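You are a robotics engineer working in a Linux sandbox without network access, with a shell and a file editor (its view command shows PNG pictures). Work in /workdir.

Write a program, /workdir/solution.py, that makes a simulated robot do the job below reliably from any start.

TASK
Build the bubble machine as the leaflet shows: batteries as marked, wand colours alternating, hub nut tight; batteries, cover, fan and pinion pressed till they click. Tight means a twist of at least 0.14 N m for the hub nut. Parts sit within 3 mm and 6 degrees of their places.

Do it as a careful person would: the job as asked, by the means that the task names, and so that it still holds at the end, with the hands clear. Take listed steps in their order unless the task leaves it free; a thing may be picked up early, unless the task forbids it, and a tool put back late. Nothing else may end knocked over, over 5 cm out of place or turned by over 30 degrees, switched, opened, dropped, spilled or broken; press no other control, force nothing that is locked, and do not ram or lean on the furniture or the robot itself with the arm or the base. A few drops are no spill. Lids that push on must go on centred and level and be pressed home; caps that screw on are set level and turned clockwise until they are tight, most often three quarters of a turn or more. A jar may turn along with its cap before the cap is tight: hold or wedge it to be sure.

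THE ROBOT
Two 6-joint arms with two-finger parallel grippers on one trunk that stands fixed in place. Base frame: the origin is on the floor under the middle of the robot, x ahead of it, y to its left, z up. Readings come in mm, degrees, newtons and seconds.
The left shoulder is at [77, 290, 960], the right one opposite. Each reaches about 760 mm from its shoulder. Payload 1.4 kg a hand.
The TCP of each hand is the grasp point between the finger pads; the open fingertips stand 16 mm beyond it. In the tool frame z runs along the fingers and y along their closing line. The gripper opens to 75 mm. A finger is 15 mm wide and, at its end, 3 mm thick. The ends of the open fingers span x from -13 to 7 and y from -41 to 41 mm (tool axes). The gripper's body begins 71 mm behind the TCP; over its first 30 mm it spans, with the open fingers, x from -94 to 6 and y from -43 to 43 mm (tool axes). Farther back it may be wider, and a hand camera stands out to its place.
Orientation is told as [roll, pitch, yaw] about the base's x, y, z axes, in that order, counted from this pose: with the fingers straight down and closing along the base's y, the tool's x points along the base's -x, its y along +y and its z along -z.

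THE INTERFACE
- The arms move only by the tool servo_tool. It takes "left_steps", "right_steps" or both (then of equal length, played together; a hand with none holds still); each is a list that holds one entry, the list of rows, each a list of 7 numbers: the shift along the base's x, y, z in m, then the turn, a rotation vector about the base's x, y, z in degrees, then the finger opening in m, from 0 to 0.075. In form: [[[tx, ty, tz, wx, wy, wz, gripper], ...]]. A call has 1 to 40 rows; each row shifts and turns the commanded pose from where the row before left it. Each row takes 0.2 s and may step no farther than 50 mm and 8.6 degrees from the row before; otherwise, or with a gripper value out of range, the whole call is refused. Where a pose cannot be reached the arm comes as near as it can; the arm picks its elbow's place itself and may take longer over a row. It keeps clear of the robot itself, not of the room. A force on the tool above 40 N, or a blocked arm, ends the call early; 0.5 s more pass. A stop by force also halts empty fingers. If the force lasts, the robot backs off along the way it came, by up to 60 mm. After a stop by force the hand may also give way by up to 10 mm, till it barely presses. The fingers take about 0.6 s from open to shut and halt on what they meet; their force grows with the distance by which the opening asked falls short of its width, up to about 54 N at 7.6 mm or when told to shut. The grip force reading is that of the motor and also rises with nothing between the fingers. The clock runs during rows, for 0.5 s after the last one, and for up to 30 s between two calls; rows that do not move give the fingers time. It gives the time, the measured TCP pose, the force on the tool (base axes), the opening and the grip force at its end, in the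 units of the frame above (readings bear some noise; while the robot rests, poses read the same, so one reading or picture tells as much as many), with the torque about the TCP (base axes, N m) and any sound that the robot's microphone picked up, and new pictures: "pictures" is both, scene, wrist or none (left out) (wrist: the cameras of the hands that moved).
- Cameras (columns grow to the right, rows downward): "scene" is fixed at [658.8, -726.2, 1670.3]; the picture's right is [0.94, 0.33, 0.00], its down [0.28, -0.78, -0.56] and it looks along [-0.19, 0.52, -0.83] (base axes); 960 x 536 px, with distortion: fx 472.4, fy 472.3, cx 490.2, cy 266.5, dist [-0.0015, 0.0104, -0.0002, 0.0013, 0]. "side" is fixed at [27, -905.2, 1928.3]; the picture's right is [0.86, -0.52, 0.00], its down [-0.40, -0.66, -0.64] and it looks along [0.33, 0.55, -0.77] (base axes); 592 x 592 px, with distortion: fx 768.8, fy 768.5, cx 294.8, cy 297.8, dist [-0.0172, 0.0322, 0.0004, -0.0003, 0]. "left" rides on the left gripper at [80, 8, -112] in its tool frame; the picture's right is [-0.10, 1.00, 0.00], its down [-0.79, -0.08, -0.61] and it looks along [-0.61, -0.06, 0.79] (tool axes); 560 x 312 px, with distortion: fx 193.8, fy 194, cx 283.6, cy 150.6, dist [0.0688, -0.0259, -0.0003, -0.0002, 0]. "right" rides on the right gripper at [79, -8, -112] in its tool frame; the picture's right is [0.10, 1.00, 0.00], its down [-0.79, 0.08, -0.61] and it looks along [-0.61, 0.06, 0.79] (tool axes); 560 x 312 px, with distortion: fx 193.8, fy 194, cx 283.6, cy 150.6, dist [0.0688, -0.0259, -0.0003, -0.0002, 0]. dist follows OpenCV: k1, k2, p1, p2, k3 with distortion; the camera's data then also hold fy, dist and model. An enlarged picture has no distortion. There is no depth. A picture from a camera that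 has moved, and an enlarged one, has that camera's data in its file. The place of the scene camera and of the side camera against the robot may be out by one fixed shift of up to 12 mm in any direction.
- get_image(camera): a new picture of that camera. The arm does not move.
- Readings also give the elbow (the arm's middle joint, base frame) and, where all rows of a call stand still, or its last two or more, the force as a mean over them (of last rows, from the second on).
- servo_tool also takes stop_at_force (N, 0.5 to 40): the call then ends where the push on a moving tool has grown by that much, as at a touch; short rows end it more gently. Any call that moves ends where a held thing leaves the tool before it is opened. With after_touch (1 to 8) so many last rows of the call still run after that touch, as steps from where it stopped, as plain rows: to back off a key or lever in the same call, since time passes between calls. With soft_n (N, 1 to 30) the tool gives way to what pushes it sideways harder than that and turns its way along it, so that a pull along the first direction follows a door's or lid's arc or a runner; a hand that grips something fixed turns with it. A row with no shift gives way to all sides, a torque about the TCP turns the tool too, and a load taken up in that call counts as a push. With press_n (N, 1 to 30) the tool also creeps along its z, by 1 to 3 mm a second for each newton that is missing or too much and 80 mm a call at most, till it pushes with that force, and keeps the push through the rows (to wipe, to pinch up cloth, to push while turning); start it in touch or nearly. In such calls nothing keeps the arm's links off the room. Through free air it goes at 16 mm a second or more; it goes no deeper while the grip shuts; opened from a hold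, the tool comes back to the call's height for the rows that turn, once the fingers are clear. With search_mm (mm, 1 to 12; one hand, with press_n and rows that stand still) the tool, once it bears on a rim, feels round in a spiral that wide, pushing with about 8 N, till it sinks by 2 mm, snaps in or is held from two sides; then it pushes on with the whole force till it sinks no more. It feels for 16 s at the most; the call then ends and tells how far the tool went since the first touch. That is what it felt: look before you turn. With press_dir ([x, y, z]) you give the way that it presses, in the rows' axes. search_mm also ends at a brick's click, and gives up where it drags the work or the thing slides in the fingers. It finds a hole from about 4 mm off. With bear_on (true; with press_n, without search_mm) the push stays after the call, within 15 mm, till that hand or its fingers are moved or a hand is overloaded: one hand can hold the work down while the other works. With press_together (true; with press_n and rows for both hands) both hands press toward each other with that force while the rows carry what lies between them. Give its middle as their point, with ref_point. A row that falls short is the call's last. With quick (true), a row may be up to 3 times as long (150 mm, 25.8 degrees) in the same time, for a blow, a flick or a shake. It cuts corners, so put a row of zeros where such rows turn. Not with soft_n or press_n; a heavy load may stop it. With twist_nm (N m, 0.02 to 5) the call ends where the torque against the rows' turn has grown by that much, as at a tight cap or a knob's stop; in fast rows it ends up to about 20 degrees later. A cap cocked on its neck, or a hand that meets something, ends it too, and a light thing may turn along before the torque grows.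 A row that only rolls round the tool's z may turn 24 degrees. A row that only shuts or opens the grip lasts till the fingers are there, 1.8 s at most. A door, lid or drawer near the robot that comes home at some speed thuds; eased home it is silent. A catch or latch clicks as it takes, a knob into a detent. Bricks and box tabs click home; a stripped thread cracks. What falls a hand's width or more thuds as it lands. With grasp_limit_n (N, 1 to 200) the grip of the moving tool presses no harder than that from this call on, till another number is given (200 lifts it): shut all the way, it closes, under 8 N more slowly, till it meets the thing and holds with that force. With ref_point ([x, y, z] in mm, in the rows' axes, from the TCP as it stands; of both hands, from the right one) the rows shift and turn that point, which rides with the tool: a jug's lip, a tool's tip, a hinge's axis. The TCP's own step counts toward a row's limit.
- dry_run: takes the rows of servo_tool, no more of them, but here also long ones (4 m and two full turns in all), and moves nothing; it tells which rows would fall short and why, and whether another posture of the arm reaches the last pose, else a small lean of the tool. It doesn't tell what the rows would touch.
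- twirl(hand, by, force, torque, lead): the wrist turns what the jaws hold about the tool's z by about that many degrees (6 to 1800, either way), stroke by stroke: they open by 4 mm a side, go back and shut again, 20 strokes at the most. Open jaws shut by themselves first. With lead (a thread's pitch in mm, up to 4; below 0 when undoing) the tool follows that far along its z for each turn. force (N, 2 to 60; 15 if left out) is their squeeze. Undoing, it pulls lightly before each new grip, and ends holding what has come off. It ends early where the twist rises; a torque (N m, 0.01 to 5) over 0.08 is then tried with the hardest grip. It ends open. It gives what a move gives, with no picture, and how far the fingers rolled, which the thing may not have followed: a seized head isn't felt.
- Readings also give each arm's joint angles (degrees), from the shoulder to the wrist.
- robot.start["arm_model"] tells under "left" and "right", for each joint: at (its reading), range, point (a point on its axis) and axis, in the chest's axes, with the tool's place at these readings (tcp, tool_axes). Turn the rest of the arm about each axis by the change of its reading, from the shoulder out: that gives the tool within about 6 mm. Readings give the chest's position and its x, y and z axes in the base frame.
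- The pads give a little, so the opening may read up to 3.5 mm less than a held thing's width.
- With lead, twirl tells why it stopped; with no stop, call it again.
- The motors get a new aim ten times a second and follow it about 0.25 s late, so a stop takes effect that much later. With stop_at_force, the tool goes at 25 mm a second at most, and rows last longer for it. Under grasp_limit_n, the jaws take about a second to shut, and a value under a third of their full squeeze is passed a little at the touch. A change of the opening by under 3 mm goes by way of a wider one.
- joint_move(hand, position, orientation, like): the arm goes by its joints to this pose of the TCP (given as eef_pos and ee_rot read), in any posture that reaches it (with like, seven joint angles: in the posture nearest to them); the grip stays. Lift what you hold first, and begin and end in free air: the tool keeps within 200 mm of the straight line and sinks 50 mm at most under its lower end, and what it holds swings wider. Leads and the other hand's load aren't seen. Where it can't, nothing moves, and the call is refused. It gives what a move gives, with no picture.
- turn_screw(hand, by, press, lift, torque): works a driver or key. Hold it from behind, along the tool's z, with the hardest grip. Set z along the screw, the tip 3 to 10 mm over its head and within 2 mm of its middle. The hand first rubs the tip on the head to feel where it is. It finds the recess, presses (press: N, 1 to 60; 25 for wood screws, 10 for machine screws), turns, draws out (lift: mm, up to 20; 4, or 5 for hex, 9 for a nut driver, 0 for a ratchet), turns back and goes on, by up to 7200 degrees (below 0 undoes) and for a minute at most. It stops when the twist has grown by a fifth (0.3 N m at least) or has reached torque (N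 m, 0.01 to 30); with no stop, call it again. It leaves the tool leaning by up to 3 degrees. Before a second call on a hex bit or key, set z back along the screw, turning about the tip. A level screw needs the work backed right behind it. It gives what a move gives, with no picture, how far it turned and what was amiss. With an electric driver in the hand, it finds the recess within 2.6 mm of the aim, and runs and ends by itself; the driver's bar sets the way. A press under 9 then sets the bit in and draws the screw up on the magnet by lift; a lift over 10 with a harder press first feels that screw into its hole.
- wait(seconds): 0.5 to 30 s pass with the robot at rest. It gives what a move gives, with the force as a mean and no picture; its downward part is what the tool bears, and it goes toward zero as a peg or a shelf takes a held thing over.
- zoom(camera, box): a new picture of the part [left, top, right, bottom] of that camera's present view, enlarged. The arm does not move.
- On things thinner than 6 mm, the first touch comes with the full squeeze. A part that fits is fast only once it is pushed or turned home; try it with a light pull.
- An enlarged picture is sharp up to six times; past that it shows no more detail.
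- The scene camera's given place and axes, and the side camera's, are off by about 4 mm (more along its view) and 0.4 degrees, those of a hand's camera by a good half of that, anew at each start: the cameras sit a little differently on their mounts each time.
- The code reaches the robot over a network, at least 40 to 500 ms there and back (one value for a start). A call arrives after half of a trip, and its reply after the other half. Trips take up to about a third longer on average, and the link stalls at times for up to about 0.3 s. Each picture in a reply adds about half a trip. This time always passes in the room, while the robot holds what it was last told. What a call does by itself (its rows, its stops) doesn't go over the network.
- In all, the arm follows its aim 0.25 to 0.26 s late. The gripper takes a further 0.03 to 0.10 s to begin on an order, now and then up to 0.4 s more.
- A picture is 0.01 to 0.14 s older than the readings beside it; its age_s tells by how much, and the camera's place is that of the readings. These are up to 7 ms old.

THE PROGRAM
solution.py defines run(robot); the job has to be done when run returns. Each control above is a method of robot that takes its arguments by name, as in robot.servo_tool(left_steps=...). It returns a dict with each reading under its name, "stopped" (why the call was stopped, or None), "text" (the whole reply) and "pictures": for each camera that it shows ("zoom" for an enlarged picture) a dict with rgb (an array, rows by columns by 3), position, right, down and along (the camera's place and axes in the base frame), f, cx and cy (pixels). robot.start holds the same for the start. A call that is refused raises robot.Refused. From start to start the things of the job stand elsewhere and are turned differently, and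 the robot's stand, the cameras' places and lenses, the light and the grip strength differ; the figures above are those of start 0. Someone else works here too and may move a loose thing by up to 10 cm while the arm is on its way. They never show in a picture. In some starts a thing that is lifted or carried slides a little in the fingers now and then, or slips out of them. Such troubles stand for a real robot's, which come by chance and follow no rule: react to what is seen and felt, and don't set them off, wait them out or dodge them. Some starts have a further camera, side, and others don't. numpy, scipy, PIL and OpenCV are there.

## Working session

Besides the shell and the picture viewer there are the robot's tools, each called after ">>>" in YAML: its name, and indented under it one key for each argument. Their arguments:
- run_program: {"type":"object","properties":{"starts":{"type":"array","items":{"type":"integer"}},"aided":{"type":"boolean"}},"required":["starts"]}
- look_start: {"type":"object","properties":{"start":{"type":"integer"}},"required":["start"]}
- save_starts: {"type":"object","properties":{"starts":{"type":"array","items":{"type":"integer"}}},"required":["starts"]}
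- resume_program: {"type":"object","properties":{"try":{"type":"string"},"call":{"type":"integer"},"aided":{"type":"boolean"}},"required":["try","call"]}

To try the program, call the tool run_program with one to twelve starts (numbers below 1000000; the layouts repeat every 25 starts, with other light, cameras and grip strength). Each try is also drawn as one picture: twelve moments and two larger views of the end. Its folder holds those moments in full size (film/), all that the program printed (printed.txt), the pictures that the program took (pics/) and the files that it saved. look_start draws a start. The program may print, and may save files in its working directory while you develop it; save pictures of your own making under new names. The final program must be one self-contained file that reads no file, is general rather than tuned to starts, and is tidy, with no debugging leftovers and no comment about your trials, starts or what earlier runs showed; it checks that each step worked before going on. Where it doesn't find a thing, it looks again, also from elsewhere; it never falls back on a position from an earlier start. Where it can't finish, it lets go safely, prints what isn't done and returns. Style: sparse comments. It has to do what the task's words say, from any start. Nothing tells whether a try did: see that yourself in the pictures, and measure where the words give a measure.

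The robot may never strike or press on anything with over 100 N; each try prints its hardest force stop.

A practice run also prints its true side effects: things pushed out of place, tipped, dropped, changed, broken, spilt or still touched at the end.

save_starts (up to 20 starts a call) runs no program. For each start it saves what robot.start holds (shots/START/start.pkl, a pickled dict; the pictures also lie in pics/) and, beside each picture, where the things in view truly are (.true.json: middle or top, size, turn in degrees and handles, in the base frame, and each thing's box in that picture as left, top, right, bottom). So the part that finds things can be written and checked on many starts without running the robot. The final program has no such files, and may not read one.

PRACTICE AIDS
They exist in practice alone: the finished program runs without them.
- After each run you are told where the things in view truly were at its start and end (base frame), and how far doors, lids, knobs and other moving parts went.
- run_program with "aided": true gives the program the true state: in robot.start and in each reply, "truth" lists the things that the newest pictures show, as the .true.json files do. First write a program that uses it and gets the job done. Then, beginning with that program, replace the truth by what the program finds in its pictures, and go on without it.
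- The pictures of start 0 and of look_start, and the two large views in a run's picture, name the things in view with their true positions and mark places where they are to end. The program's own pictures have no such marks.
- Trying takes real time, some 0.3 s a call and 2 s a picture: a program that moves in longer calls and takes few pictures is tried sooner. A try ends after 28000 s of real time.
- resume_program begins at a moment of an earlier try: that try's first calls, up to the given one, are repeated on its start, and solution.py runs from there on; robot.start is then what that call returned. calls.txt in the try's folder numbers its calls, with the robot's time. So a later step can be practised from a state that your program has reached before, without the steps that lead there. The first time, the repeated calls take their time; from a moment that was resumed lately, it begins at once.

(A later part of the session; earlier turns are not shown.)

```bash
cd /workdir && cat src/h_bench.py
```

```text
# ---------------------------------------------------------------- the work bench

SURE = 0.25
ELBOW_ROOM = 170.0
PARKS = ({"left": ((220, 480, 990), 40), "right": ((220, -480, 990), -40)},
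         {"left": ((230, 240, 1000), -15), "right": ((190, -130, 1000), 50)})


class Bench:
    """Keeps track of what stands where, and brings the arms from place to place."""

    def __init__(self, robot):
        self.robot = robot
        self.arms = []
        self.arms += [Arm(robot, hand, self.arms) for hand in HANDS]
        self.cameras = {name: View(picture) for name, picture in robot.start["pictures"].items() if name not in HANDS}
        self.registered = set()
        self.fitted, self.loose, self.ghosts = [], [], []

    @property
    def things(self):
        return self.fitted + self.loose

    @property
    def wheel(self):
        """The hub and its wands, which turn freely on the post."""
        return [each for each in self.fitted if each.kind in (HUB, PINK, YELLOW)]

    def other(self, arm):
        return self.arms[arm is self.arms[0]]

    def nearer_arm(self, point):
        return min(self.arms, key=lambda arm: norm(point - SHOULDER[arm.hand]))

    def apart(self, arm, path):
        """How near an arm comes to the other one along these joint angles."""
        there = self.other(arm).bones().reshape(-1, 1, 3)
        return min(norm(arm.bones(q).reshape(-1, 3) - there, axis=2).min() for q in path)

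    def room(self, arm, T, opening=0.0):
        """The gap that the hand and its load keep from the table and from all on it."""
        points = hand_points(max(arm.width, opening))[::3]
        if arm.load:
            points = np.vstack([points, carry(arm.load.T, arm.load.kind.points)])
        points = carry(T, points)
        return min(clearance(points, self.things).min(), points[:, 2].min() - TABLE - 42)

    def travel(self, arm, goal, land=True, opening=None, right_of_way=True):
        """Up, across and, to land, down. The fingers take a new opening once they are up."""
        opening = arm.opening if opening is None else opening
        start = arm.pose()
        for height in np.arange(min(start[2, 3], goal[2, 3], 985), 1000, 15):
            over = [shift(z=max(height - T[2, 3], 0)) @ T for T in (start, arm.nudge @ goal)]
            ends = [arm.solve(arm.within_reach(T)) for T in over]
            across = list(np.linspace(*ends, int(abs(ends[1] - ends[0]).max() / 2.5) + 2))
            if all(self.room(arm, arm.pose(q), opening) > 16 for q in across):
                break
        across = [arm.solve(arm.within_reach(arm.pose(q))) for q in across]
        legs = [[arm.q] + arm.line(start, over[0], 8), across, across[-1:] + arm.line(over[1], arm.nudge @ goal, 8)]
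        if right_of_way and self.apart(arm, sum(legs, [])) < min(ELBOW_ROOM, self.apart(arm, [arm.q]) - 3):
            self.park(self.other(arm), right_of_way=False)
        up, across, down = (arm.glide(leg) if abs(leg[-1] - leg[0]).max() > 0.05 else [] for leg in legs)
        if up and opening != arm.opening:
            arm.follow(up)
            up = []
        if norm(pos(goal) - pos(start)) > 100:
            arm.nudge = np.eye(4)
        arm.opening = opening
        arm.follow(up + across + down * land, rest=2)

    def park(self, arm, parks=PARKS[0], right_of_way=True):
        goal = tool(*parks[arm.hand])
        if norm(pos(goal) - pos(arm.pose())) > 30:
            self.travel(arm, goal, right_of_way=right_of_way)

    def locate(self, arm, views, things, doubt):
        """Measures where a hand is among these things and puts its views right; doubt is about how many mm it is off."""
        things = things or self.fitted
        blockers = [each.held().body for each in self.arms if each.load] + [each.body for each in self.wheel if each not in things]
        scale = views[0].f[0] / np.mean([norm(thing.middle - pos(views[0].T)) for thing in things])
        best = None
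        for doubt, heights in ((doubt, [0]), (9, [-10, 0, 10])):
            fit = Fit(views, [thing.body for thing in things], shift(*pos(arm.pose())), np.repeat((doubt, doubt / 5), 3), blockers)
            if doubt > 1:
                fit.search(2.5 * doubt * scale, [np.r_[0, 0, z, 0, 0, 0] for z in heights], 1 + len(heights),
                           max(scale / 1.5, 1), (doubt / 3, 1.2, 0.8, 0.5, 0.35))
            else:
                fit.refine((1.0, 0.6, 0.35))
            log("locate", fit, arm.hand, doubt)  #D
            if best is None or fit.score > max(0.3, 1.25 * best.score):
                best = fit
            if best.score > 0.38:
                break
        if best.score > 0.25:
            arm.assume(inv(best.change()) @ arm.pose())
            for view in views:
                view.T = inv(best.change()) @ view.T
        return best

    def locate_over_machine(self, arm, views, doubt):
        """Measures a hand's place by the machine, and how far its wheel has turned."""
        wheel = self.wheel
        still = [each for each in self.fitted if each not in wheel]
        fit = self.locate(arm, views, still, doubt)
        if not wheel or fit.score < 0.25:
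            return fit
        blockers = [each.held().body for each in self.arms if each.load] + [each.body for each in still]
        turned = Fit(views, [each.body for each in wheel], wheel[0].T, [0.7, 0.7, 0.3, 0, 0, 15], blockers)
        turned.best_of(spins(range(-30, 31, 6)), (2, 1, 0.5))
        log("wheel", turned)  #D
        if turned.score > 0.25:
            changes = [turned.change(np.r_[0, 0, 0, 0, 0, turned.d[5] + yaw]) for yaw in range(0, 360, 60)]
            faults = self.miscoloured(views[0], changes) + 0.35 * (np.arange(6) > 0)
            log("NOTE wheel slots" if faults.argmin() else "slots", None, faults)  #D
            self.displace(wheel[0], changes[faults.argmin()])
        return max(fit, self.locate(arm, views, self.fitted, 1), key=lambda each: each.score)

    def miscoloured(self, view, changes):
        """For each of these turns of the wheel, about how many wands would lie where a view shows another part."""
        shares, faults = colour_shares(view.rgb), np.zeros(len(changes))
        for wand, x in itertools.product(self.wheel[1:], (-3, 3, 18)):
            points = np.array([carry(change @ wand.T, (x, 0, 15)) for change in changes])
            pixels = view.project(points)
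            seen = view.shows(pixels) & ~hidden(points, pos(view.T), [arm.held() for arm in self.arms if arm.load])
            columns, rows = np.clip(pixels + 0.5, 0, view.size - 1).astype(int).T
            wrong = sum(shares[name][rows, columns] for name in {"purple", "navy", "pink", "yellow"} - {*wand.kind.colours})
            faults += np.where(seen, wrong, 0.2) / 3
        return faults

    def displace(self, thing, change):
        """Moves a part of the machine with all that stands on it."""
        thing.T = change @ thing.T
        for each in self.fitted:
            if each.parent is thing:
                self.displace(each, change)

    def base_shift(self, view):
        """How a view shows the machine to have been shifted, and about how far; None if it does not show it."""
        base = self.fitted[0]
        scale = view.scale(base.middle)
        blockers = [arm.held().body for arm in self.arms if arm.load]
        for reach, yaws in ((12, [0]), (115, range(-42, 43, 6))):
            sigma = [reach, reach, view.doubt, view.doubt / 5, view.doubt / 5, reach / 4]
            fit = Fit([view], [thing.body for thing in self.fitted], shift(*base.middle), sigma, blockers)
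            fit.search(reach * scale, spins(yaws), 2 + len(yaws) // 5, max(1.5 * scale, 1),
                       (3, 2, 1.3, 0.8, 0.5))
            log("base", fit)  #D
            if fit.score > 0.33 and fit.count > 120:
                return fit.change(fit.d * (1, 1, 0, 0, 0, 1)), norm(fit.d[[0, 1, 5]] * (1, 1, 3))
        return None

    def check_base(self):
        """Notes where the fixed cameras show the machine; tells how far it has been shifted, or None if it is hidden."""
        for camera in sorted(self.registered):
            box = self.cameras[camera].box(carry(self.fitted[0].T, BASE.points), 80)
            seen = self.base_shift(self.overlook(camera, box))
            if seen:
                if seen[1] > 3:
                    log("BASE MOVED", None, seen[1])  #D
                    self.displace(self.fitted[0], seen[0])
                return seen[1]
        return None

    def follow_base(self, arm):
        """Makes sure that the machine stands where a hand above it expects it."""
        seen = self.base_shift(arm.look())
        if (not seen or seen[1] > 6) and self.check_base() is None:
            seen = self.base_shift(arm.look())
            if not seen:
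                raise Setback("the machine is not where it was")
            if seen[1] > 9:
                log("BASE MOVED by hand", None, seen[1])  #D
                self.displace(self.fitted[0], seen[0])
        if self.wheel:
            self.locate_over_machine(arm, [arm.look()], 4)

    def calibrate(self, arm):
        """Learns an arm's flaws by looking at the base from several sides."""
        arm.forget()
        base = self.fitted[0]
        radial = heading(base.middle - SHOULDER[arm.hand])
        side = np.sign(SHOULDER[arm.hand][1])
        good = 0
        for yaw, lean, distance in ((0, 10, 290), (35, 15, 240), (-30, 10, 240), (0, 30, 260), (15, 0, 260), (-15, 20, 250)):
            self.travel(arm, arm.facing(base.middle, radial + side * yaw, lean, distance + 40 * (good == 0)))
            view = arm.look()
            fit = Fit([view], [base.body], shift(*pos(arm.pose())), [20, 20, 15, 5, 5, 5])
            turns = itertools.product((-4, 0, 4), repeat=3) if good < 2 else [(0, 0, 0)]
            fit.search(45 if good < 2 else 15, [np.r_[0, 0, 0, w] for w in turns], 5, widths=(4, 3, 2, 1.3, 0.8, 0.5))
            log("calibrate", fit, arm.hand)  #D
            if fit.score < 0.3:
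                continue
            arm.assume(inv(fit.change()) @ arm.pose())
            view.T = inv(fit.change()) @ view.T
            fit = self.locate(arm, [view, arm.look(base.middle[None], 70)], [base], 5)
            if fit.score > 0.35:
                arm.learn(arm.pose(), 4 * inv(fit.information))
                good += 1
            if good == 4:
                break
        return good > 2

    def watch(self, worker, thing):
        """Brings the other hand's camera to where it sees a thing from the side; None if there is no such place."""
        arm = self.other(worker)
        sight = unit(pos(worker.pose() @ worker.mount) - thing.middle)
        points = carry(thing.T, thing.kind.points[::4])

        def cost(T):
            q, eye = arm.solve(T), pos(T @ arm.mount)
            ahead = unit(carry(inv(T @ arm.mount), thing.middle))
            if arm.spare(T) < 6 or abs(ahead[0]) > 0.17 or ahead[2] < 0.95 or self.apart(arm, [q]) < ELBOW_ROOM + 10:
                return np.inf
            return 2 * (unit(eye - thing.middle) @ sight) ** 2 + norm(eye - thing.middle) / 300 + 2 * hidden(points, eye, self.fitted).mean()

        poses = [arm.facing(thing.middle, *how) for how in itertools.product(range(-120, 121, 15), (8, 22), (290, 340, 400))]
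        costs = [cost(T) for T in poses]
        now = cost(arm.pose())
        for k in np.argsort(costs):
            if costs[k] + 0.4 >= now:
                break
            if self.room(arm, poses[k]) > 20 and self.apart(arm, np.linspace(arm.q, arm.solve(poses[k]), 12)[1:]) > ELBOW_ROOM:
                self.travel(arm, poses[k])
                return arm
        return arm if now < np.inf else None

    def overlook(self, camera, box):
        view = View(self.robot.zoom(camera=camera, box=box)["pictures"]["zoom"])
        view.T, view.doubt = self.cameras[camera].T, 0.0
        for arm in self.arms:
            arm.mask_arm(view)
        return view

    def register(self, camera):
        """Finds the base in a fixed camera's picture, and by it the camera's true place."""
        wide = View(self.robot.get_image(camera=camera)["pictures"][camera])
        for arm in self.arms:
            arm.mask_arm(wide)
        for guess in self.fitted[:1] or spot(wide, [BASE])[:3]:
            base = Thing(BASE, shift(z=TABLE + DECK - guess.T[2, 3]) @ upright(guess.T))
            view = self.overlook(camera, wide.box(carry(base.T, BASE.points), 30))
            fit = Fit([view], [base.body], view.T, [8, 8, 12, 0.6, 0.6, 0.6]).search(
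                35 * view.scale(base.middle), cell=2.0, widths=(3, 2, 1.3, 0.8, 0.5, 0.35))
            log("register", fit, camera)  #D
            if fit.score > 0.3:
                self.cameras[camera].T = inv(fit.change()) @ view.T
                self.registered.add(camera)
                self.fitted = self.fitted or [base]
                return

    def missing(self):
        """The kinds of which fewer have been found than the kit has."""
        found = collections.Counter(thing.kind for thing in self.things if thing.score > SURE)
        return list(collections.Counter(step[0] for step in STEPS) - found)

    def credible(self, thing):
        """Whether a find lies outside the machine and is not one that close looks have twice shown to be false."""
        refuted = sum(each.kind is thing.kind and norm(each.middle - thing.middle) < 8 and each.T[:3, 2] @ thing.T[:3, 2] > 0.9
                      for each in self.ghosts)
        return refuted < 2 and clearance(carry(thing.T, thing.kind.points) + 6 * UP, self.fitted).min() > -5

    def review(self, view, toppled=False):
        """Forgets the things that a view shows to be gone, and adds those that were missing."""
        shares = colour_shares(view.rgb)
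        for thing in list(self.loose):
            if in_view(view, thing, self.things) > 0.9 and view.scale(thing.middle) > 0.75:
                inside = silhouette(view, thing)
                if sum(shares[name][inside] for name in thing.kind.colours).mean() < 0.15 < 0.6 < shares["table"][inside].mean():
                    log("gone", None, thing.kind.name)  #D
                    self.loose.remove(thing)
        sure = [thing for thing in self.things if thing.score > SURE]
        found = [thing for thing in spot(view, self.missing(), sure, toppled) if thing.score > 0.16 and self.credible(thing)]
        wanted = collections.Counter(step[0] for step in STEPS) - collections.Counter(each.kind for each in self.fitted)
        things = [each for each in self.loose if each in sure] + distinct([each for each in self.loose if each not in sure] + found)
        self.loose = [each for kind, n in wanted.items() for each in [thing for thing in things if thing.kind is kind][:n]]

    def scan(self, camera, toppled):
        """Looks over the table through a fixed camera, tile by tile."""
        wide = self.cameras[camera]
        grid = np.array(list(itertools.product(range(220, 821, 30), range(-750, 751, 30), [TABLE])))
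        grid = grid[np.min([norm((grid - SHOULDER[hand])[:, :2], axis=1) for hand in HANDS], 0) < 790]
        grid = grid[wide.shows(wide.project(grid), 12)]
        grid = grid[norm(grid - self.fitted[0].middle, axis=1).argsort()]
        pixels = wide.project(grid)
        size = wide.size * min(wide.scale(grid[0]) / 1.3, 0.9)
        covers = (abs(pixels[:, None] - pixels) < size / 2 - 35 * wide.scale(grid)[:, None]).all(2)
        left = np.linspace(1, 0.1, len(grid)) ** 2
        while (covers @ left).any() and self.missing():
            best = (covers @ left).argmax()
            left[covers[best]] = 0
            corner = np.clip(pixels[best] - size / 2, 0, wide.size - size)
            self.review(self.overlook(camera, [int(n) for n in np.r_[corner, corner + size]]), toppled=toppled)

    def peek(self, point):
        """Looks at a place from near by."""
        arm = self.nearer_arm(point)
        way = point - SHOULDER[arm.hand]
        self.travel(arm, arm.facing(point, heading(way), np.interp(norm(way[:2]), (380, 680), (0, 32)), 250, 0.25), opening=75.0)
        view = arm.look()
        self.locate(arm, [view], [each for each in self.things if norm(each.middle - point) < 250], 4)
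        self.review(arm.look(point[None], 70), toppled=True)
        self.review(view, toppled=True)

    def hunt(self, kind, point, arm):
        """Looks for a part that has fallen onto the machine or against other things."""
        self.park(self.other(arm))
        self.travel(arm, arm.facing(point, heading(point - SHOULDER[arm.hand]), 8, 270, 0.25), opening=75.0)
        views = [arm.look(), arm.look(point[None], 90)]
        self.locate_over_machine(arm, views, 4)
        self.park(arm)
        for camera in sorted(self.registered):
            view = self.overlook(camera, self.cameras[camera].box(point[None], 120))
            fit = Fit([view], [thing.body for thing in self.fitted], shift(*point), [3, 3, 0, 0, 0, 1]).refine()
            view.T = inv(fit.change()) @ view.T
            views.append(view)
        self.loose = [each for each in self.loose if each.score > SURE]
        self.loose += [each for each in rummage(views[1:], kind, point, self.things) if each.score > 0.3 and self.credible(each)][:1]

    def survey(self, toppled=False):
        """Looks for the base and for all parts that are missing, with the arms out of the way."""
        for parks in PARKS:
            for arm in self.arms:
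                self.park(arm, parks)
            for camera in self.cameras:
                if camera not in self.registered and (not self.fitted or self.check_base() is not None):
                    self.register(camera)
            seen = self.fitted and self.check_base() is not None
            for camera in sorted(self.registered):
                self.scan(camera, toppled)
            if seen and not self.missing():
                return

    def seek(self, kind, hint=None):
        """Looks for a part: where it was last, from above, on the machine, then all over the table from near by."""
        def lacking():
            return kind in self.missing()

        if hint is not None and lacking():
            self.peek(np.r_[hint[:2], TABLE + 10])
        if lacking():
            self.survey(True)
        if hint is not None and lacking():
            self.hunt(kind, np.r_[hint[:2], TABLE + 35], self.nearer_arm(hint))
        for arm, y in zip(self.arms, (90, -30)):
            if lacking():
                self.hunt(kind, carry(self.fitted[0].T, (0, y, 15)), arm)
        places = [*carry(self.fitted[0].T, [(-90, 30, 0), (0, -130, 0), (100, 30, 0), (0, 190, 0)]),
                  *itertools.product((350, 580), (-560, -320, 240, 480), [TABLE])]
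        for place in places:
            if lacking():
                self.peek(np.array(place, float))
```

```bash
cd /workdir && cat src/g_plan.py; cat src/c_parts.py
```

```text
# ---------------------------------------------------------------- planning grasps

STRETCHED = KINK + 26  # with the elbow straighter than this the hand cannot be placed finely


class Station:
    """A pose of a part, with the cost of each way in which each arm can hold it there and lift it clear."""

    def __init__(self, kind, T, arms, things, seat=False, holds=None):
        self.T, self.things, self.seat, self.grips = T, things, seat, holds or kind.grips
        self.tools = T @ kind.turns[:, None] @ np.array([grip.tool for grip in self.grips])
        self.points = carry(T, kind.points[::1 + len(kind.points) // 50])
        rise = 15 + seat * kind.entry
        steep = (self.tools[..., 2, 2] < -0.45) & (abs(self.tools[..., 2, 1]) < 0.36)
        steep &= np.array([grip.firm or not seat for grip in self.grips])
        tools = self.tools[steep]
        lean = np.degrees(np.arcsin(-tools[:, 2, 0]))
        self.costs = {}
        self.checked = np.zeros(steep.shape, bool)
        for arm in arms:
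            q = arm.solve(tools)
            spare = np.minimum(arm.spare(tools), arm.spare(shift(z=rise) @ tools))
            cost = ((lean - 10) / 22) ** 2 + (q[:, 5] / 80) ** 2 + 25 * tools[:, 2, 1] ** 2 + 10 / np.maximum(spare, 1)
            cost += ((60 if seat else 35) / np.maximum(q[:, 2] - KINK, 12)) ** 2 + 8 * (q[:, 2] < STRETCHED)
            cost += seat * (q[:, 4] / 30) ** 2
            self.costs[arm] = np.full(steep.shape, np.inf)
            self.costs[arm][steep] = np.where(spare > 2.5, cost, np.inf)

    def check(self, arm, index, least=0.7):
        """Makes sure that the cheapest turn of a grip leaves the hand and its view clear; tells whether that was known."""
        known = True
        while True:
            turn = self.costs[arm][:, index].argmin()
            if self.checked[turn, index] or np.isinf(self.costs[arm][turn, index]):
                return known
            grip = self.grips[index]
            points = carry(self.tools[turn, index], hand_points(grip.width + (3.5 if self.seat else 2 * grip.room)))
            margins = (clearance(points, self.things) / HAND_MARGIN).min()
            cost = np.inf if margins < least else 2 * max(2.6 - margins, 0) ** 2
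            if margins >= least:
                eye = pos(self.tools[turn, index] @ arm.mount) + 10 * UP
                cost += 10 * max(hidden(self.points, eye, self.things).mean() - 0.1 - 0.15 * self.seat, 0)
            for costs in self.costs.values():
                costs[turn, index] += cost
            self.checked[turn, index], known = True, False

    def tool(self, arm, index):
        return self.tools[self.costs[arm][:, index].argmin(), index]


class Move(collections.namedtuple("Move", "arm grip take give station cost")):
    @property
    def stretched(self):
        return self.arm.solve(self.take)[2] < STRETCHED


def route(kind, stations, arms):
    """The cheapest chain of moves from the first station to the last; empty if there is none."""
    own = np.array([grip.cost for grip in kind.grips]) + 5
    while True:
        best = np.array([[station.costs[arm].min(0) for arm in arms] for station in stations])
        total, came = np.r_[0.0, np.full(len(stations) - 1, np.inf)], {}
        for _ in range(4):
            leaving = total[:, None, None] + best
            arriving = (leaving.min(0) + own + best).reshape(len(stations), -1)
            for b in np.flatnonzero(arriving.min(1) < total):
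                side, index = divmod(arriving[b].argmin(), len(own))
                total[b], came[b] = arriving[b].min(), (leaving[:, side, index].argmin(), arms[side], index)
        moves, known, b = [], True, len(stations) - 1
        while b in came:
            a, arm, index = came[b]
            known &= stations[a].check(arm, index) & stations[b].check(arm, index)
            moves.insert(0, Move(arm, kind.grips[index], stations[a].tool(arm, index), stations[b].tool(arm, index),
                                 stations[b], total[b]))
            b = a
        if known:
            return moves


def free_places(area, things, radius):
    """Roomy places on the table: some that both arms reach and some near each."""
    low, high = area.min(0), area.max(0)
    grid = np.array([(x, y, TABLE + 8) for x in np.arange(low[0], high[0], 12) for y in np.arange(low[1], high[1], 12)
                     if cv2.pointPolygonTest(area, (float(x), float(y)), False) >= 0])
    room = np.min([thing.kind.shape.distance(carry(inv(thing.T), grid)) for thing in things], 0) - radius
    reach = [norm((grid - SHOULDER[hand])[:, :2], axis=1) for hand in HANDS]
    places = []
    for distance in (np.maximum(*reach), np.maximum(*reach), *reach):
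        merit = np.minimum(room, 35) - abs(distance - 430) / 5 - 1e3 * (room < 8)
        for place in places:
            merit -= 1e3 * (norm(grid[:, :2] - place, axis=1) < 50)
        if merit.max() > -500:
            places.append(grid[merit.argmax(), :2])
    return places


def resting_poses(thing, things, area):
    """Poses in which a thing could be set down on the table: the right way up, or as it lies."""
    kind = thing.kind
    return [shift(*place, TABLE) @ rz(yaw) @ shift(*-carry(rest, kind.middle)[:2]) @ rest
            for place in free_places(area, things, kind.radius) for rest in kind.rests
            if rest is kind.rests[0] or rest[2, :3] @ thing.T[2, :3] > 0.9 for yaw in kind.yaws(rest, 30)]


def plan(thing, seat, arms, things, area):
    """How to bring a thing to its seat: in one move, or by way of the table, where it is gripped anew."""
    kind = thing.kind
    ends = [Station(kind, thing.T, arms, things), Station(kind, seat, arms, things, True)]
    moves = route(kind, ends, arms)
    if moves and moves[-1].cost < 16:
        return moves
    stops = [Station(kind, T, arms, things) for T in resting_poses(thing, things, area)]
    return route(kind, [ends[0], *stops, ends[1]], arms)


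def plan_fetch(thing, arms, things, area):
    """The best single move that brings a thing to a free place near the robot, if there is any."""
    here = Station(thing.kind, thing.T, arms, things)
    routes = [route(thing.kind, [here, Station(thing.kind, T, arms, things)], arms) for T in resting_poses(thing, things, area)]
    return sorted(sum(routes, []), key=lambda move: move.cost)[:1]


def best_pose(arm, poses, things, seat=False):
    """Of these poses for the held part and their look-alikes, the one that suits the arm best."""
    grip = Grip(inv(arm.load.T), arm.width + 1, 2, 0, True)
    stations = [Station(arm.load.kind, T, [arm], things, seat, [grip]) for T in poses]
    for station in stations:
        station.check(arm, 0, -1.2)
    best = min(stations, key=lambda station: station.costs[arm].min(), default=None)
    if best is None or np.isinf(best.costs[arm].min()):
        raise Setback("it sits badly in the fingers")
    return best.tool(arm, 0) @ arm.load.T


def hook(arm, point, spin, thing, things):
    """The easiest pose, if any, in which the shut fingers, spun so about the tool's z, touch a point of a thing."""
    shut, poses = hand_points(0), []
    for lean in np.arange(20, 68, 1.5):
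        T = tool(point, heading(point - SHOULDER[arm.hand]), lean) @ rz(spin)
        tips = carry(T, shut[shut[:, 2] > 15.9])
        poses.append(shift(*point - tips[tips[:, 2] < tips[:, 2].min() + 0.5].mean(0)) @ T)
    spare = arm.spare(shift(z=10) @ np.array(poses))
    for k in np.argsort(-spare)[:(spare > 3).sum()]:
        points = carry(poses[k], shut[shut[:, 2] < 0])
        if clearance(points, things).min() > 3 and clearance(points, [thing]).min() > 1:
            return [(100 / (spare[k] + 6) + abs(spin) / 60, poses[k])]
    return []


def plan_drag(thing, touches, arms, things):
    """An arm, the pose in which its shut fingers hook a thing, and the pose to which they rake it."""
    kind, shut = thing.kind, hand_points(0)
    hooks, ways = [], []
    for arm, (rank, touch) in itertools.product(arms, enumerate(touches)):
        turns = kind.turns if kind.period else [rz(heading(thing.middle - SHOULDER[arm.hand]) - yaw_of(thing.T))]
        for turned, spin in itertools.product(turns, (0, -65, 65, -80, 80, -90, 90, -100, 100)):
            hooks += [(cost + 3 * rank, arm, T) for cost, T in hook(arm, carry(thing.T @ turned, touch), spin, thing, things)]
    for cost, arm, T in sorted(hooks, key=lambda each: each[0])[:10]:
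        inward = heading(SHOULDER[arm.hand] - pos(T))
        for angle in range(-60, 61, 15) if kind.period else (-20, -10, 0, 10, 20):
            room = 12.0
            for length in range(10, 111, 10):
                pull = carry(rz(inward + angle), (length, 0, 0))
                steeper = carry(rz(inward), (0, -min(0.3 * length * np.cos(np.radians(angle)), 15), 0))
                end = moved(T @ shift(z=16), np.r_[pull, steeper]) @ shift(z=-16)
                points = np.vstack([carry(end, shut[shut[:, 2] < 0]), carry(thing.T, kind.points) + pull + 12 * UP])
                room = min(room, clearance(points, things).min())
                if room < 1:
                    break
                ways.append((length * np.cos(np.radians(angle)) + 3 * room - 10 * cost, arm, T, end))
    return max(ways, key=lambda way: way[0])[1:] if ways else None
# ---------------------------------------------------------------- the kit

DECK = 19.0


def base_shape():
    s = Shape().box((-62, -102, -16), (76, 168, 0), 4.0)
    s.tube(27.5, 0, 6, 0, 62, 24.5).tube(30, 0, 6, 0, -62, 27.1).tube(15.5, 0, 9, 0, -62, 12.5)
    s.tube(17.5, 0, 9, 49.45, 25.2, 14.5)
    s.tube(10, 0, 26).tube(4, 26, 82.5).tube(7, 0, 26, 43).tube(3, 26, 45.2, 43)
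    for side in (-1, 1):
        s.box((-23, 126.75 + side * 27.55, 0), (23, 129.25 + side * 27.55, 15.3))
        s.box((side * 13 - 3.1, 101.7, 0), (side * 13 + 3.1, 154.3, 0.6))
        for x, y in itertools.product((side * 4, side * 22), (109, 147)):
            s.box((x - 1.2, y - 1.9, 0), (x + 1.2, y + 1.9, 8.6))
    for y, across, along in ((149.4, 1.05, 5.5), (106.7, 1.05, 5.5), (106.7, 5.5, 1.05)):
        s.line(*[(-37 + i * across, y + j * along, 0) for i, j in ((-1, -1), (1, -1), (1, 1), (-1, 1), (-1, -1))])
    return s


def motor_shape(r, height):
    s = Shape(0.8).tube(r, 0.9, 4).tube(r, 4, 23).solid(r - 1, 0, 24).circle(r - 1, 24)
    return s.tube(3.9, 24, 26).tube(1.9, 26, height - 0.1)


def gear_shapes(teeth, hub, height, bore):
    pitch = teeth / 2
    shapes = Shape().tube(pitch + 0.2, 0, 6), Shape(0.5).solid(pitch - 0.7, 0, 6)
    root, tip = pitch - 1.2, pitch + 0.85
    tooth = [(root, -1, 6), (tip, -0.5, 6), (tip, -0.5, 0), (tip, 0.5, 0), (tip, 0.5, 6), (root, 1, 6)]
    for k in range(teeth):
        corners = carry(rz(k * 360 / teeth), tooth)
        shapes[1].line(*corners).line(corners[1], corners[4])
    for s in shapes:
        s.tube(hub, 6, height, bore=bore)
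    return shapes if bore else tuple(s.circle(hub - 0.8, height + 0.9) for s in shapes)


def duct_shape():
    s = Shape().tube(26.5, 1.2, 49.2).solid(25.5, 0, 50).circle(26, 50).circle(23.3, 50).circle(23.8, 0)
    for r in (6, 12, 18):
        s.circle(r - 0.9, 50).circle(r + 0.9, 50)
    return s


def wand_shapes():
    shapes = [Shape(0.8).box((-6, -6, 1), (6, 6, 16)).box((6, -2.5, 1), (26.4, 2.5, 15)).solid(15, 1, 3.5, 41, 0, 12)
              .circle(12, 1, 41).circle(12, 3.5, 41) for _ in range(2)]
    return shapes[0].circle(15.3, 3.5, 41), shapes[1]


def hub_shape():
    s = Shape().tube(38.5, 0, 10)
    half = [(37.8, 3.2), (27.6, 3.2), (27.6, 6.7), (14.5, 6.7)]
    for k in range(6):
        s.line(*carry(rz(60 * k), [(x, y, 10) for x, y in half] + [(x, -y, 10) for x, y in half[::-1]]))
        s.line(*carry(rz(60 * k), [(4.4, -2.55, 10), (4.4, 2.55, 10)]))
    return s


def finger_shape():
    s = Shape(0.6)
    corners = [(7, 17.17, -36), (7, 9.58, -18), (7, 6.97, -11.65), (6.5, 2.55, 15), (6, 0.1, 16), (-4.3, 0, 16),
               (-16.9, 0, 2), (-50, 1.95, -36.8)]
    for side in (-1, 1):
        s.line(*[(x, side * (37.5 + y), z) for x, y, z in corners])
    return s


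Grip = collections.namedtuple("Grip", "tool width room cost firm")


def grips(width, heights, x=0.0, across=0.0, leans=(-35, 60), room=5.0, cost=0.0, firm=True, short=0.0):
    """Tool poses on an upright part, with the fingertips down to these heights; the first is the best."""
    found = []
    leans = [*range(leans[0], 45, 5), *np.arange(45, leans[1] + 1, 2.5)]
    for height, yaw, lean in itertools.product(heights, (across, across + 180), leans):
        T = tool(carry(shift(x) @ rz(yaw), (-short, 0, 0)), yaw, lean) @ shift(*-PAD)
        T = shift(z=height - carry(T, TIP)[:, 2].min()) @ T
        found.append(Grip(T, width, room, cost + 0.25 * abs(height - heights[0]), firm))
    return found


def tip_grips(width, height, short=4.0, across=0.0):
    """Grips for a part that lies far off; they only serve to bring it nearer."""
    return grips(width, [height], across=across, leans=(40, 65), cost=4, firm=False, short=short)


def lying(r, middle=0.0):
    """The pose of a round part on its side."""
    return shift(-middle, 0, r) @ ry(90)


class Kind:
    """A sort of part. It looks the same after a turn of period degrees about its z (0: after any turn).

    Shapes are the outline from afar and from near; entry is how far above its seat it can first touch;
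    side is the radius and the z on which it lies when toppled;
    touches are points at which a fingertip can hook it (on a round part, x leads away from the robot).
    """

    def __init__(self, name, shapes, colours, holds=(), entry=0.0, period=0, rest=np.eye(4), side=None, clicks=False,
                 teeth=0, touches=()):
        self.shape, self.detail = shapes if isinstance(shapes, tuple) else (shapes, shapes)
        self.name, self.colours, self.entry, self.period = name, colours, entry, period
        self.rests, self.clicks, self.teeth, self.touches = [rest], clicks, teeth, touches
        self.grips = [grip._replace(tool=inv(rest) @ grip.tool) for grip in holds]
        if side:
            self.rests.append(lying(*side))
            self.grips += [grip._replace(tool=inv(lying(*side)) @ grip.tool)
                           for grip in grips(2 * side[0], [side[0] - 5], cost=1, firm=False)]
        self.phases = np.arange(-2, 2) * 90 / teeth if teeth else range(-24, 25, 6) if period == 60 else [0]
        self.turns = rz(np.arange(0, 360, period or 10))
        self.points = self.shape.edges(np.array([300.0, 200.0, 100.0]))[0][::3]
        self.middle = (self.points.min(0) + self.points.max(0)) / 2
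        self.radius = norm(self.points - self.middle, axis=1).max()

    def nearest(self, T, other):
        """Of the poses that look like T, the one turned most like other."""
        M = inv(T) @ other
        angle = np.degrees(np.arctan2(M[1, 0] - M[0, 1], M[0, 0] + M[1, 1]))
        return T @ rz(angle - wrap(angle, self.period) if self.period else angle)

    def yaws(self, rest, step):
        """The headings in which a part that rests so looks different."""
        return np.arange(0, 360 if abs(rest[2, 2]) < 0.99 else max(self.period, 1), step)


FINGERS = finger_shape()
WAND_GRIPS = (grips(5, (6.5, 8.5), 17) + grips(12, (7.5, 9), cost=0.5) + grips(32.4, (7.5, 9), 10.2, 90, cost=1.5)
              + tip_grips(12, 8, 3))
SHAFT_GRIPS = grips(4, (27.5,), cost=2, firm=False)
WAND_TOUCHES = [(41, 0, 1), (4, 0, 16)]
BASE = Kind("base", base_shape(), ["plain"], period=360, rest=shift(z=DECK))
BATTERY = Kind("battery", Shape(0.8).tube(7.1, -24.2, 24.2).circle(7.1, 9.6).tube(2.3, 24.7, 25.8),
               ["navy", "copper", "orange"], grips(14, (2.5, 3.5)), 15, rest=lying(7), clicks=True)
COVER = Kind("cover", Shape().box((-32.35, -26.6, -1.4), (32.35, 26.6, 22.3), 1.9), ["purple"],
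             grips(54, [9]) + grips(65, [9], across=90, cost=0.5) + tip_grips(54, 14, 27) + tip_grips(65, 14, 22, 90),
             16, 180, clicks=True)
GEAR_MOTOR = Kind("gear motor", motor_shape(14, 36), ["plain"], grips(28, (11.5, 14, 17)) + SHAFT_GRIPS, 9, side=(14, 12))
FAN_MOTOR = Kind("fan motor", motor_shape(12, 34), ["plain"], grips(24, (11.5, 14, 17)) + SHAFT_GRIPS, 9, side=(12, 12))
PINION = Kind("pinion", gear_shapes(18, 6.5, 16, 0), ["plain"], grips(13, (8, 10)) + tip_grips(13, 10), 10, clicks=True,
              teeth=18, side=(9.8, 3))
FAN = Kind("fan", Shape().tube(22, 0.3, 12, bore=20.1).solid(20, 0, 10).circle(5, 14), ["red"],
           grips(44, (3, 5)) + tip_grips(44, 6), 8, clicks=True, touches=[(0, 0, 14), (-10, 0, 12)])
CUP = Kind("wick holder", Shape().tube(24, 1.3, 30, bore=21.3).solid(22, 0, 3).tube(13.65, 3, 14.8, bore=11.55),
           ["teal"], grips(48, (14, 20)) + tip_grips(48, 22), 6, side=(24, 15))
DUCT = Kind("fan duct", duct_shape(), ["blue"], grips(53, (30, 38)) + tip_grips(53, 40), 38, side=(26.5, 25))
LARGE_GEAR = Kind("large gear", gear_shapes(52, 11, 26, 4.3), ["orange", "copper"], grips(22, (11, 15)) + tip_grips(22, 18),
                  58, teeth=52, touches=[(19, 0, 23)])
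SMALL_GEAR = Kind("small gear", gear_shapes(34, 8, 18, 3.15), ["green"], grips(16, (8.5, 11)) + tip_grips(16, 11), 20,
                  teeth=34, touches=[(16, 0, 15)])
WICK = Kind("foam wick", Shape(0.8).tube(11, 1.5, 44.5).solid(9.5, 0, 46).circle(9.5, 46), ["plain"],
            grips(22, (31, 35)) + tip_grips(22, 36), 11, side=(11, 28))
HUB = Kind("wand hub", hub_shape(), ["purple"], grips(29, [6], across=90, leans=(20, 55), room=4), 32, 60,
           touches=[(0, 0, 10), (21, 0, 10)])
PINK = Kind("pink wand", wand_shapes(), ["pink"], WAND_GRIPS, 7, 360, touches=WAND_TOUCHES)
YELLOW = Kind("yellow wand", wand_shapes(), ["yellow"], WAND_GRIPS, 7, 360, touches=WAND_TOUCHES)
NUT = Kind("hub nut", Shape().tube(25, 0, 2.4).solid(14.4, 2, 17).circle(13.5, 18.5), ["green"],
           grips(30, (6.5, 8.5)) + tip_grips(30, 11), 3, touches=[(22, 0, 16)])
KINDS = [BATTERY, COVER, GEAR_MOTOR, FAN_MOTOR, PINION, FAN, CUP, DUCT, LARGE_GEAR, SMALL_GEAR, WICK, HUB, PINK,
         YELLOW, NUT]

# The leaflet's order: each part, what it goes on and its pose on that.
STEPS = [*[(BATTERY, BASE, shift(x, 128.3, 8.9) @ rz(-90) @ ry(90)) for x in (13, -13)],
         (COVER, BASE, shift(0, 128, 0.4) @ rz(90)), (GEAR_MOTOR, BASE, shift(49.45, 25.2)), (FAN_MOTOR, BASE, shift(0, -62)),
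         (PINION, GEAR_MOTOR, shift(z=26)), (FAN, FAN_MOTOR, shift(z=26)), (CUP, BASE, shift(0, 62)),
         (DUCT, BASE, shift(0, -62)), (LARGE_GEAR, BASE, shift(z=26)), (SMALL_GEAR, BASE, shift(43, 0, 26)),
         (WICK, CUP, shift(z=3.8)), (HUB, BASE, shift(z=52) @ rz(90)),
         *[((PINK, YELLOW)[k % 2], HUB, rz(60 * k) @ shift(21, 0, 2.8)) for k in (5, 4, 0, 3, 1, 2)],
         (NUT, BASE, shift(z=79.9))]
THREAD_LENGTH = 7.5
TIGHT = 0.14
```

```bash
cd /workdir && sed -n 1,270p src/i_build.py
```

```text
# ---------------------------------------------------------------- building

# Steps down in mm with forces in N, tried in turn where a part sticks.
EFFORTS = ((2.5, 0), (4.5, 0), (2, 3), (1, 6), (0, 10), (0, 15), (0, 20), (0, 25))
# Where a part is set down, outward and to the left of its place; under a push the soft wrist slides it outward.
TOUCHDOWNS = ((-1.2, 0), (-2.6, 0), (-0.3, 0), (-1.8, 0), (-1.5, 1), (-1.5, -1), (-3.8, 0), (0.8, 0), (-1, 0.6), (-2, -0.6))
FINE = (1.0, 0.6, 0.35, 0.25)


class Builder(Bench):
    area = hint = None
    offered = clicked = False
    dragged = ()

    def prepare(self):
        self.survey()
        if not self.fitted:
            raise Setback("the base is not to be seen")
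        base = self.fitted[0]
        for arm in self.arms[::-1]:
            for _ in range(3):
                self.travel(arm, arm.facing(base.middle, heading(base.middle - SHOULDER[arm.hand]), 10, 330))
                known = arm.find_fingers() and self.calibrate(arm)
                log("flaws", None, known, arm.flaws, gap(arm.told_mount, arm.mount))  #D
                self.park(arm)
                if (self.check_base() or 0) < 6 and known:
                    break
            else:
                raise Setback(f"the {arm.hand} hand's camera does not find the base")
        self.area = cv2.convexHull(np.float32([thing.middle[:2] for thing in self.things]))[:, 0]
        return True

    def around(self, thing, distance):
        return [each for each in self.things if norm(each.middle - thing.middle) < distance + each.kind.radius]

    def besides(self, thing):
        return [each for each in self.things if each is not thing]

    def measure(self, arm, thing, doubt):
        """Corrects a loose thing's pose by a close look."""
        kind = thing.kind
        view = arm.look(carry(thing.T, kind.points), 3 + 2 * doubt)
        others = [each.body for each in self.around(thing, 130) if each is not thing]
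        if len(outline(view, [thing.body], others)[0]) < 60:
            log("HIDDEN")  #D
            return
        frame = shift(*thing.middle)
        spin = 4 * (len(kind.yaws(thing.T, 30)) > 1)
        fit = Fit([view], [thing.body], frame, [doubt, doubt, min(doubt, 2.5), 0.4, 0.4, spin], others)
        scale = view.scale(thing.middle)
        fit.search(2 * doubt * scale, keep=2, cell=max(scale / 2, 1))
        if kind.teeth:
            fit = Fit([view], [(kind.detail, fit.placed()[0][1])], fit.placed()[0][1], [1, 1, 1, 0.4, 0.4, 20], others)
            fit.search(scale, spins(kind.phases), 3, widths=(0.5, 0.3, 0.2))
        elif kind.detail is not kind.shape:
            fit.bodies = [(kind.detail, thing.T)]
            fit.refine((0.5, 0.3))
        log("measure", fit, kind.name)  #D
        if fit.score < 0.3:
            self.loose.remove(thing)
            self.ghosts.append(thing)
            raise Setback("it is not where it was")
        seen = fit.placed()[0][1]
        change = gap(thing.T @ shift(*kind.middle), seen @ shift(*kind.middle))
        thing.T = moved(thing.T @ shift(*kind.middle), change * (1, 1, 0, 0, 0, 1)) @ shift(*-kind.middle)
        arm.assume(thing.T @ inv(seen) @ arm.pose())
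        view.T = arm.pose() @ arm.mount
        if turn_right_way(view, thing):
            raise Setback("it lies the other way round")

    def pick(self, thing, move):
        """Grips a thing; gives the pose that it is to be brought to."""
        arm, kind, grip = move.arm, thing.kind, move.grip
        planned, before, stretched = thing.T, self.around(thing, 90), move.stretched
        top = carry(thing.T, kind.points)[:, 2].max() - carry(move.take, TIP)[:, 2].min()
        self.travel(arm, shift(z=top + 22) @ move.take, False, 75.0)
        view = arm.look()
        self.locate(arm, [view], self.around(thing, 200), 4)
        self.review(view)
        if set(self.around(thing, 90)) != set(before):
            raise Setback("something has been moved")
        arm.opening = min(grip.width + 2 * grip.room, 75)
        for height, doubt in ((top + 6, 4), (3, 2), (0, 1), (0, 1)):
            self.measure(arm, thing, doubt)
            take = kind.nearest(thing.T, planned) @ inv(planned) @ move.take
            if arm.solve(take)[2] < STRETCHED - 7 and not stretched:
                raise Setback("it lies farther off than it seemed")
            for k in range(1 if height else 6):
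                miss = carry(take, PAD) - carry(arm.pose(), PAD)
                log("pick miss", None, miss, arm.force)  #D
                if norm(miss) < 1.2 + 0.15 * k:
                    break
                arm.go(shift(z=height) @ take, pace=9, rest=1)
            if height == k == 0:
                break
        if norm(carry(take, PAD) - carry(arm.pose(), PAD)) > 4:
            raise Setback("the hand does not get to it")
        hold = inv(arm.pose()) @ thing.T
        arm.grip(0, grasp_limit_n=30)
        log("gripped", None, arm.width, grip.width, arm.force)  #D
        self.loose.remove(thing)
        if abs(arm.width - grip.width + 1) > 2.5:
            raise Setback("the grip missed")
        ideal = inv(take) @ thing.T
        off = gap(shift(*PAD), hold @ inv(ideal) @ shift(*PAD))
        arm.load = Thing(kind, moved(shift(*PAD), off * (1, 0, 1, 0, 1, 0)) @ shift(*-PAD) @ ideal)
        return move.give @ ideal

    def drag(self, thing, moves):
        """Pulls a thing nearer with a fingertip if these moves hardly reach it; tells whether it did."""
        tries = sum(norm(place - thing.middle) < 12 for place in self.dragged)
        if moves and (tries > 1 or not moves[0].stretched):
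            return False
        touches = thing.kind.touches[:1] if moves else np.roll(thing.kind.touches, -tries, 0)
        way = plan_drag(thing, touches, self.arms, self.besides(thing))
        if not way and not moves:
            self.loose.remove(thing)
            raise Setback("it is out of reach")
        if way:
            self.dragged += (thing.middle,)
            self.pull(thing, *way)
        return bool(way)

    def pull(self, thing, arm, T, end):
        log("DRAG", None, thing.kind.name, arm.solve(T), gap(T, end), carry(inv(thing.T) @ T, TIP.mean(0)))  #D
        planned, tip = thing.T, TIP.mean(0)
        self.travel(arm, tool(thing.middle + 60 * UP, heading(thing.middle - SHOULDER[arm.hand]), 45), opening=75.0)
        self.measure(arm, thing, 5)
        T, end = thing.T @ inv(planned) @ np.array([T, end])
        self.travel(arm, shift(z=14) @ T, opening=0.0)
        arm.go(shift(z=-2) @ T, tip, 4)
        arm.push(tip, 5, [arm.q], 30)
        log("touch", None, gap(T, arm.pose()), arm.force)  #D
        self.loose.remove(thing)
        arm.push(tip, 5, arm.line(arm.pose(), moved(arm.pose(), gap(T, end)), 4), 30)
        log("pulled", None, gap(end, arm.pose()), arm.force)  #D
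        arm.go(shift(z=20) @ arm.pose(), pace=5)

    def gauge_load(self, arm, views, doubt):
        """Measures the part's place in the hand, where it may have slid."""
        frame = arm.pose() @ shift(*PAD)
        fit = Fit(views, [(arm.load.kind.detail, arm.held().T)], frame, [doubt, 0.3, doubt, 0.7, 2 * doubt, 0.7],
                  [thing.body for thing in self.fitted])
        fit.refine(FINE)
        if fit.score < max(0.75 * arm.load.score, 0.3):
            slid = Fit(views, fit.bodies, frame, [7, 0.3, 7, 0.7, 10, 0.7], fit.blockers)
            starts = [np.r_[depth * arm.mount[:3, 2] * (1, 0, 1), 0, tilt, 0] for depth in (-6, 0, 6) for tilt in range(-21, 22, 7)]
            scale = views[0].scale(pos(frame))
            slid.search(10 * scale, starts, 4, max(scale / 2, 1), (3, 2, 1.3, 0.8, 0.5, 0.35, 0.25))
            log("slid?", slid)  #D
            if slid.score > max(1.25 * fit.score, fit.score + 0.1, 0.28) and arm.between_pads(Thing(arm.load.kind, slid.placed()[0][1])):
                fit = slid
        log("in hand", fit, arm.load.kind.name)  #D
        arm.load.T, arm.load.score = inv(arm.pose()) @ fit.placed()[0][1], fit.score

    def sight(self, arm, points, watcher, doubt):
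        """Close views of these points, with the hands' places measured over the machine."""
        views = [arm.look(points, 12)]
        if doubt > 1 or self.wheel:
            views.append(arm.look())
        fit = self.locate_over_machine(arm, views[::-1], doubt)
        if doubt > 1:
            if fit.score < 0.25:
                raise Setback("the machine is not where it was")
            T = arm.pose()
            arm.learn(T, 4 * inv(fit.information))
            arm.assume(T)
        views = views[:1]
        if watcher:
            view = watcher.look(points, 25)
            arm.mask_hand(view)
            if self.locate(watcher, [view], self.fitted, doubt).score > 0.3:
                views.append(view)
        return views

    def aim(self, arm, parent, place, watcher, doubt):
        """Measures the held part and what it goes on; gives its seat."""
        points = np.vstack([carry(T, arm.load.kind.points) for T in (arm.held().T, parent.T @ place)])
        views = self.sight(arm, points, watcher, doubt)
        self.gauge_load(arm, views, doubt)
        if parent.kind is BASE:
            return parent.T @ place
        play = np.array([0.6, 0.6, 0, 0, 0, 1.5 * bool(parent.kind.period)])
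        fit = Fit(views, [parent.body], parent.T, play / 2, [each.body for each in self.besides(parent) + [arm.held()]])
        fit.refine(FINE)
        log("parent", fit)  #D
        return parent.T @ motion(np.clip(fit.d, -play, play)) @ place

    def lower(self, arm, goal, aside=None):
        """Lowers the part step by step onto the table or, touching down aside, into its seat; gives its height."""
        kind, point, T = arm.load.kind, pos(arm.load.T), goal @ inv(arm.load.T)
        seating, outward = aside is not None, rz(arm.q[0])[:3, 0]
        off, level = pos(arm.held().T) - pos(goal), 0
        for _ in range(40):
            inside = off[2] < min(kind.entry - 4, 8 if kind.clicks else np.inf)
            step, force = EFFORTS[level]
            if force > seating * (6 if not inside or off @ outward > 1.8 else 25 if kind.clicks else 10):
                break
            step = 7 if seating and inside and not force else step
            target = shift(*max(off[2] - step, -3) * UP + (aside if seating and not inside else 0)) @ T
            try:
                if force:
                    arm.push(point, force, [arm.solve(target)])
                else:
                    arm.go(target, point, 4)
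            except Setback:
                if not arm.load:
                    raise
                break
            before, off = off, pos(arm.held().T) - pos(goal)
            log("press" if force else "lower", None, force, gap(goal, arm.held().T), arm.force)  #D
            if force == 25 or ("snap" in arm.heard if seating and kind.clicks else off[2] < 1.2 and force > 5):
                break
            if off[2] < 1.2 and seating:
                level = max(level + 1, 3)
            elif before[2] - off[2] < max(0.8, step / 5) or force and off[2] < 8:
                level = max(level + 1, 2 * (seating and inside))
            elif before[2] - off[2] > 3 or not force:
                level = 0
        arm.relax()
        return off[2]

    def insert(self, arm, parent, place):
        """Brings the held part to its place on the parent and keeps hold of it; gives the arm that watches."""
        kind = arm.load.kind
        self.travel(arm, shift(z=kind.entry + 20) @ parent.T @ place @ inv(arm.load.T), land=False)
        self.follow_base(arm)
        self.gauge_load(arm, [arm.look(carry(arm.held().T, kind.points), 12)], 2)
        place = inv(parent.T) @ best_pose(arm, [parent.T @ place], self.things, True)
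        self.travel(arm, shift(z=kind.entry + 10) @ parent.T @ place @ inv(arm.load.T))
        watcher = self.watch(arm, arm.held())
        arm.heard, self.offered = "", True
        for attempt, touchdown in enumerate(TOUCHDOWNS):
            goal = self.aim(arm, parent, place, watcher, 1 if attempt else 3)
            log("aim", None, gap(goal, arm.held().T), arm.force)  #D
            if norm((carry(goal, kind.middle) - arm.held().middle)[:2]) > 20:
                raise Setback("its seat has moved")
            if kind.clicks and attempt > 1 and arm.held().T[2, 3] < goal[2, 3] + 3:
                self.release(arm, arm.held())
                raise Impasse("it is stuck and has not clicked")
            aside = carry(rz(arm.q[0]), (*touchdown, 0))
            arm.go(shift(*aside + (kind.entry + 5) * UP) @ goal @ inv(arm.load.T), pos(arm.load.T), 4, 1)
            if attempt == 0:
                goal = self.aim(arm, parent, place, None, 0.7)
            height = self.lower(arm, goal, aside)
            self.clicked = "snap" in arm.heard
            if kind.clicks and self.clicked:
                return watcher
            if height < 3 and not kind.clicks:
                goal = self.aim(arm, parent, place, watcher, 1)
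                log("seated", None, gap(goal, arm.held().T), arm.force)  #D
                if arm.held().T[2, 3] - goal[2, 3] < min(3, kind.entry / 2):
                    return watcher
            log("PECK", None, kind.name)  #D
            arm.go(shift(z=kind.entry + 8) @ goal @ inv(arm.load.T), pos(arm.load.T), 4, 1)
        raise Setback("it does not go in")

    def release(self, arm, thing):
        """Lets a thing go and lifts the fingers clear of it."""
        arm.load, self.hint = None, thing.middle
        arm.grip(arm.width + next((wider for wider in (14, 9) if clearance(
            carry(arm.pose(), hand_points(arm.width + wider)), self.besides(thing)).min() > 2.5), 5))
        top = carry(thing.T, thing.kind.points)[:, 2].max() - carry(arm.pose(), TIP)[:, 2].min()
        arm.go(shift(z=max(top, 0) + 8) @ arm.pose(), pace=6)
        return thing

    def confirm(self, arm, watcher, thing, place, sides, leeway=1.0):
        """Looks, if need be from further sides, whether a part sits in its place; if so it joins the machine."""
```

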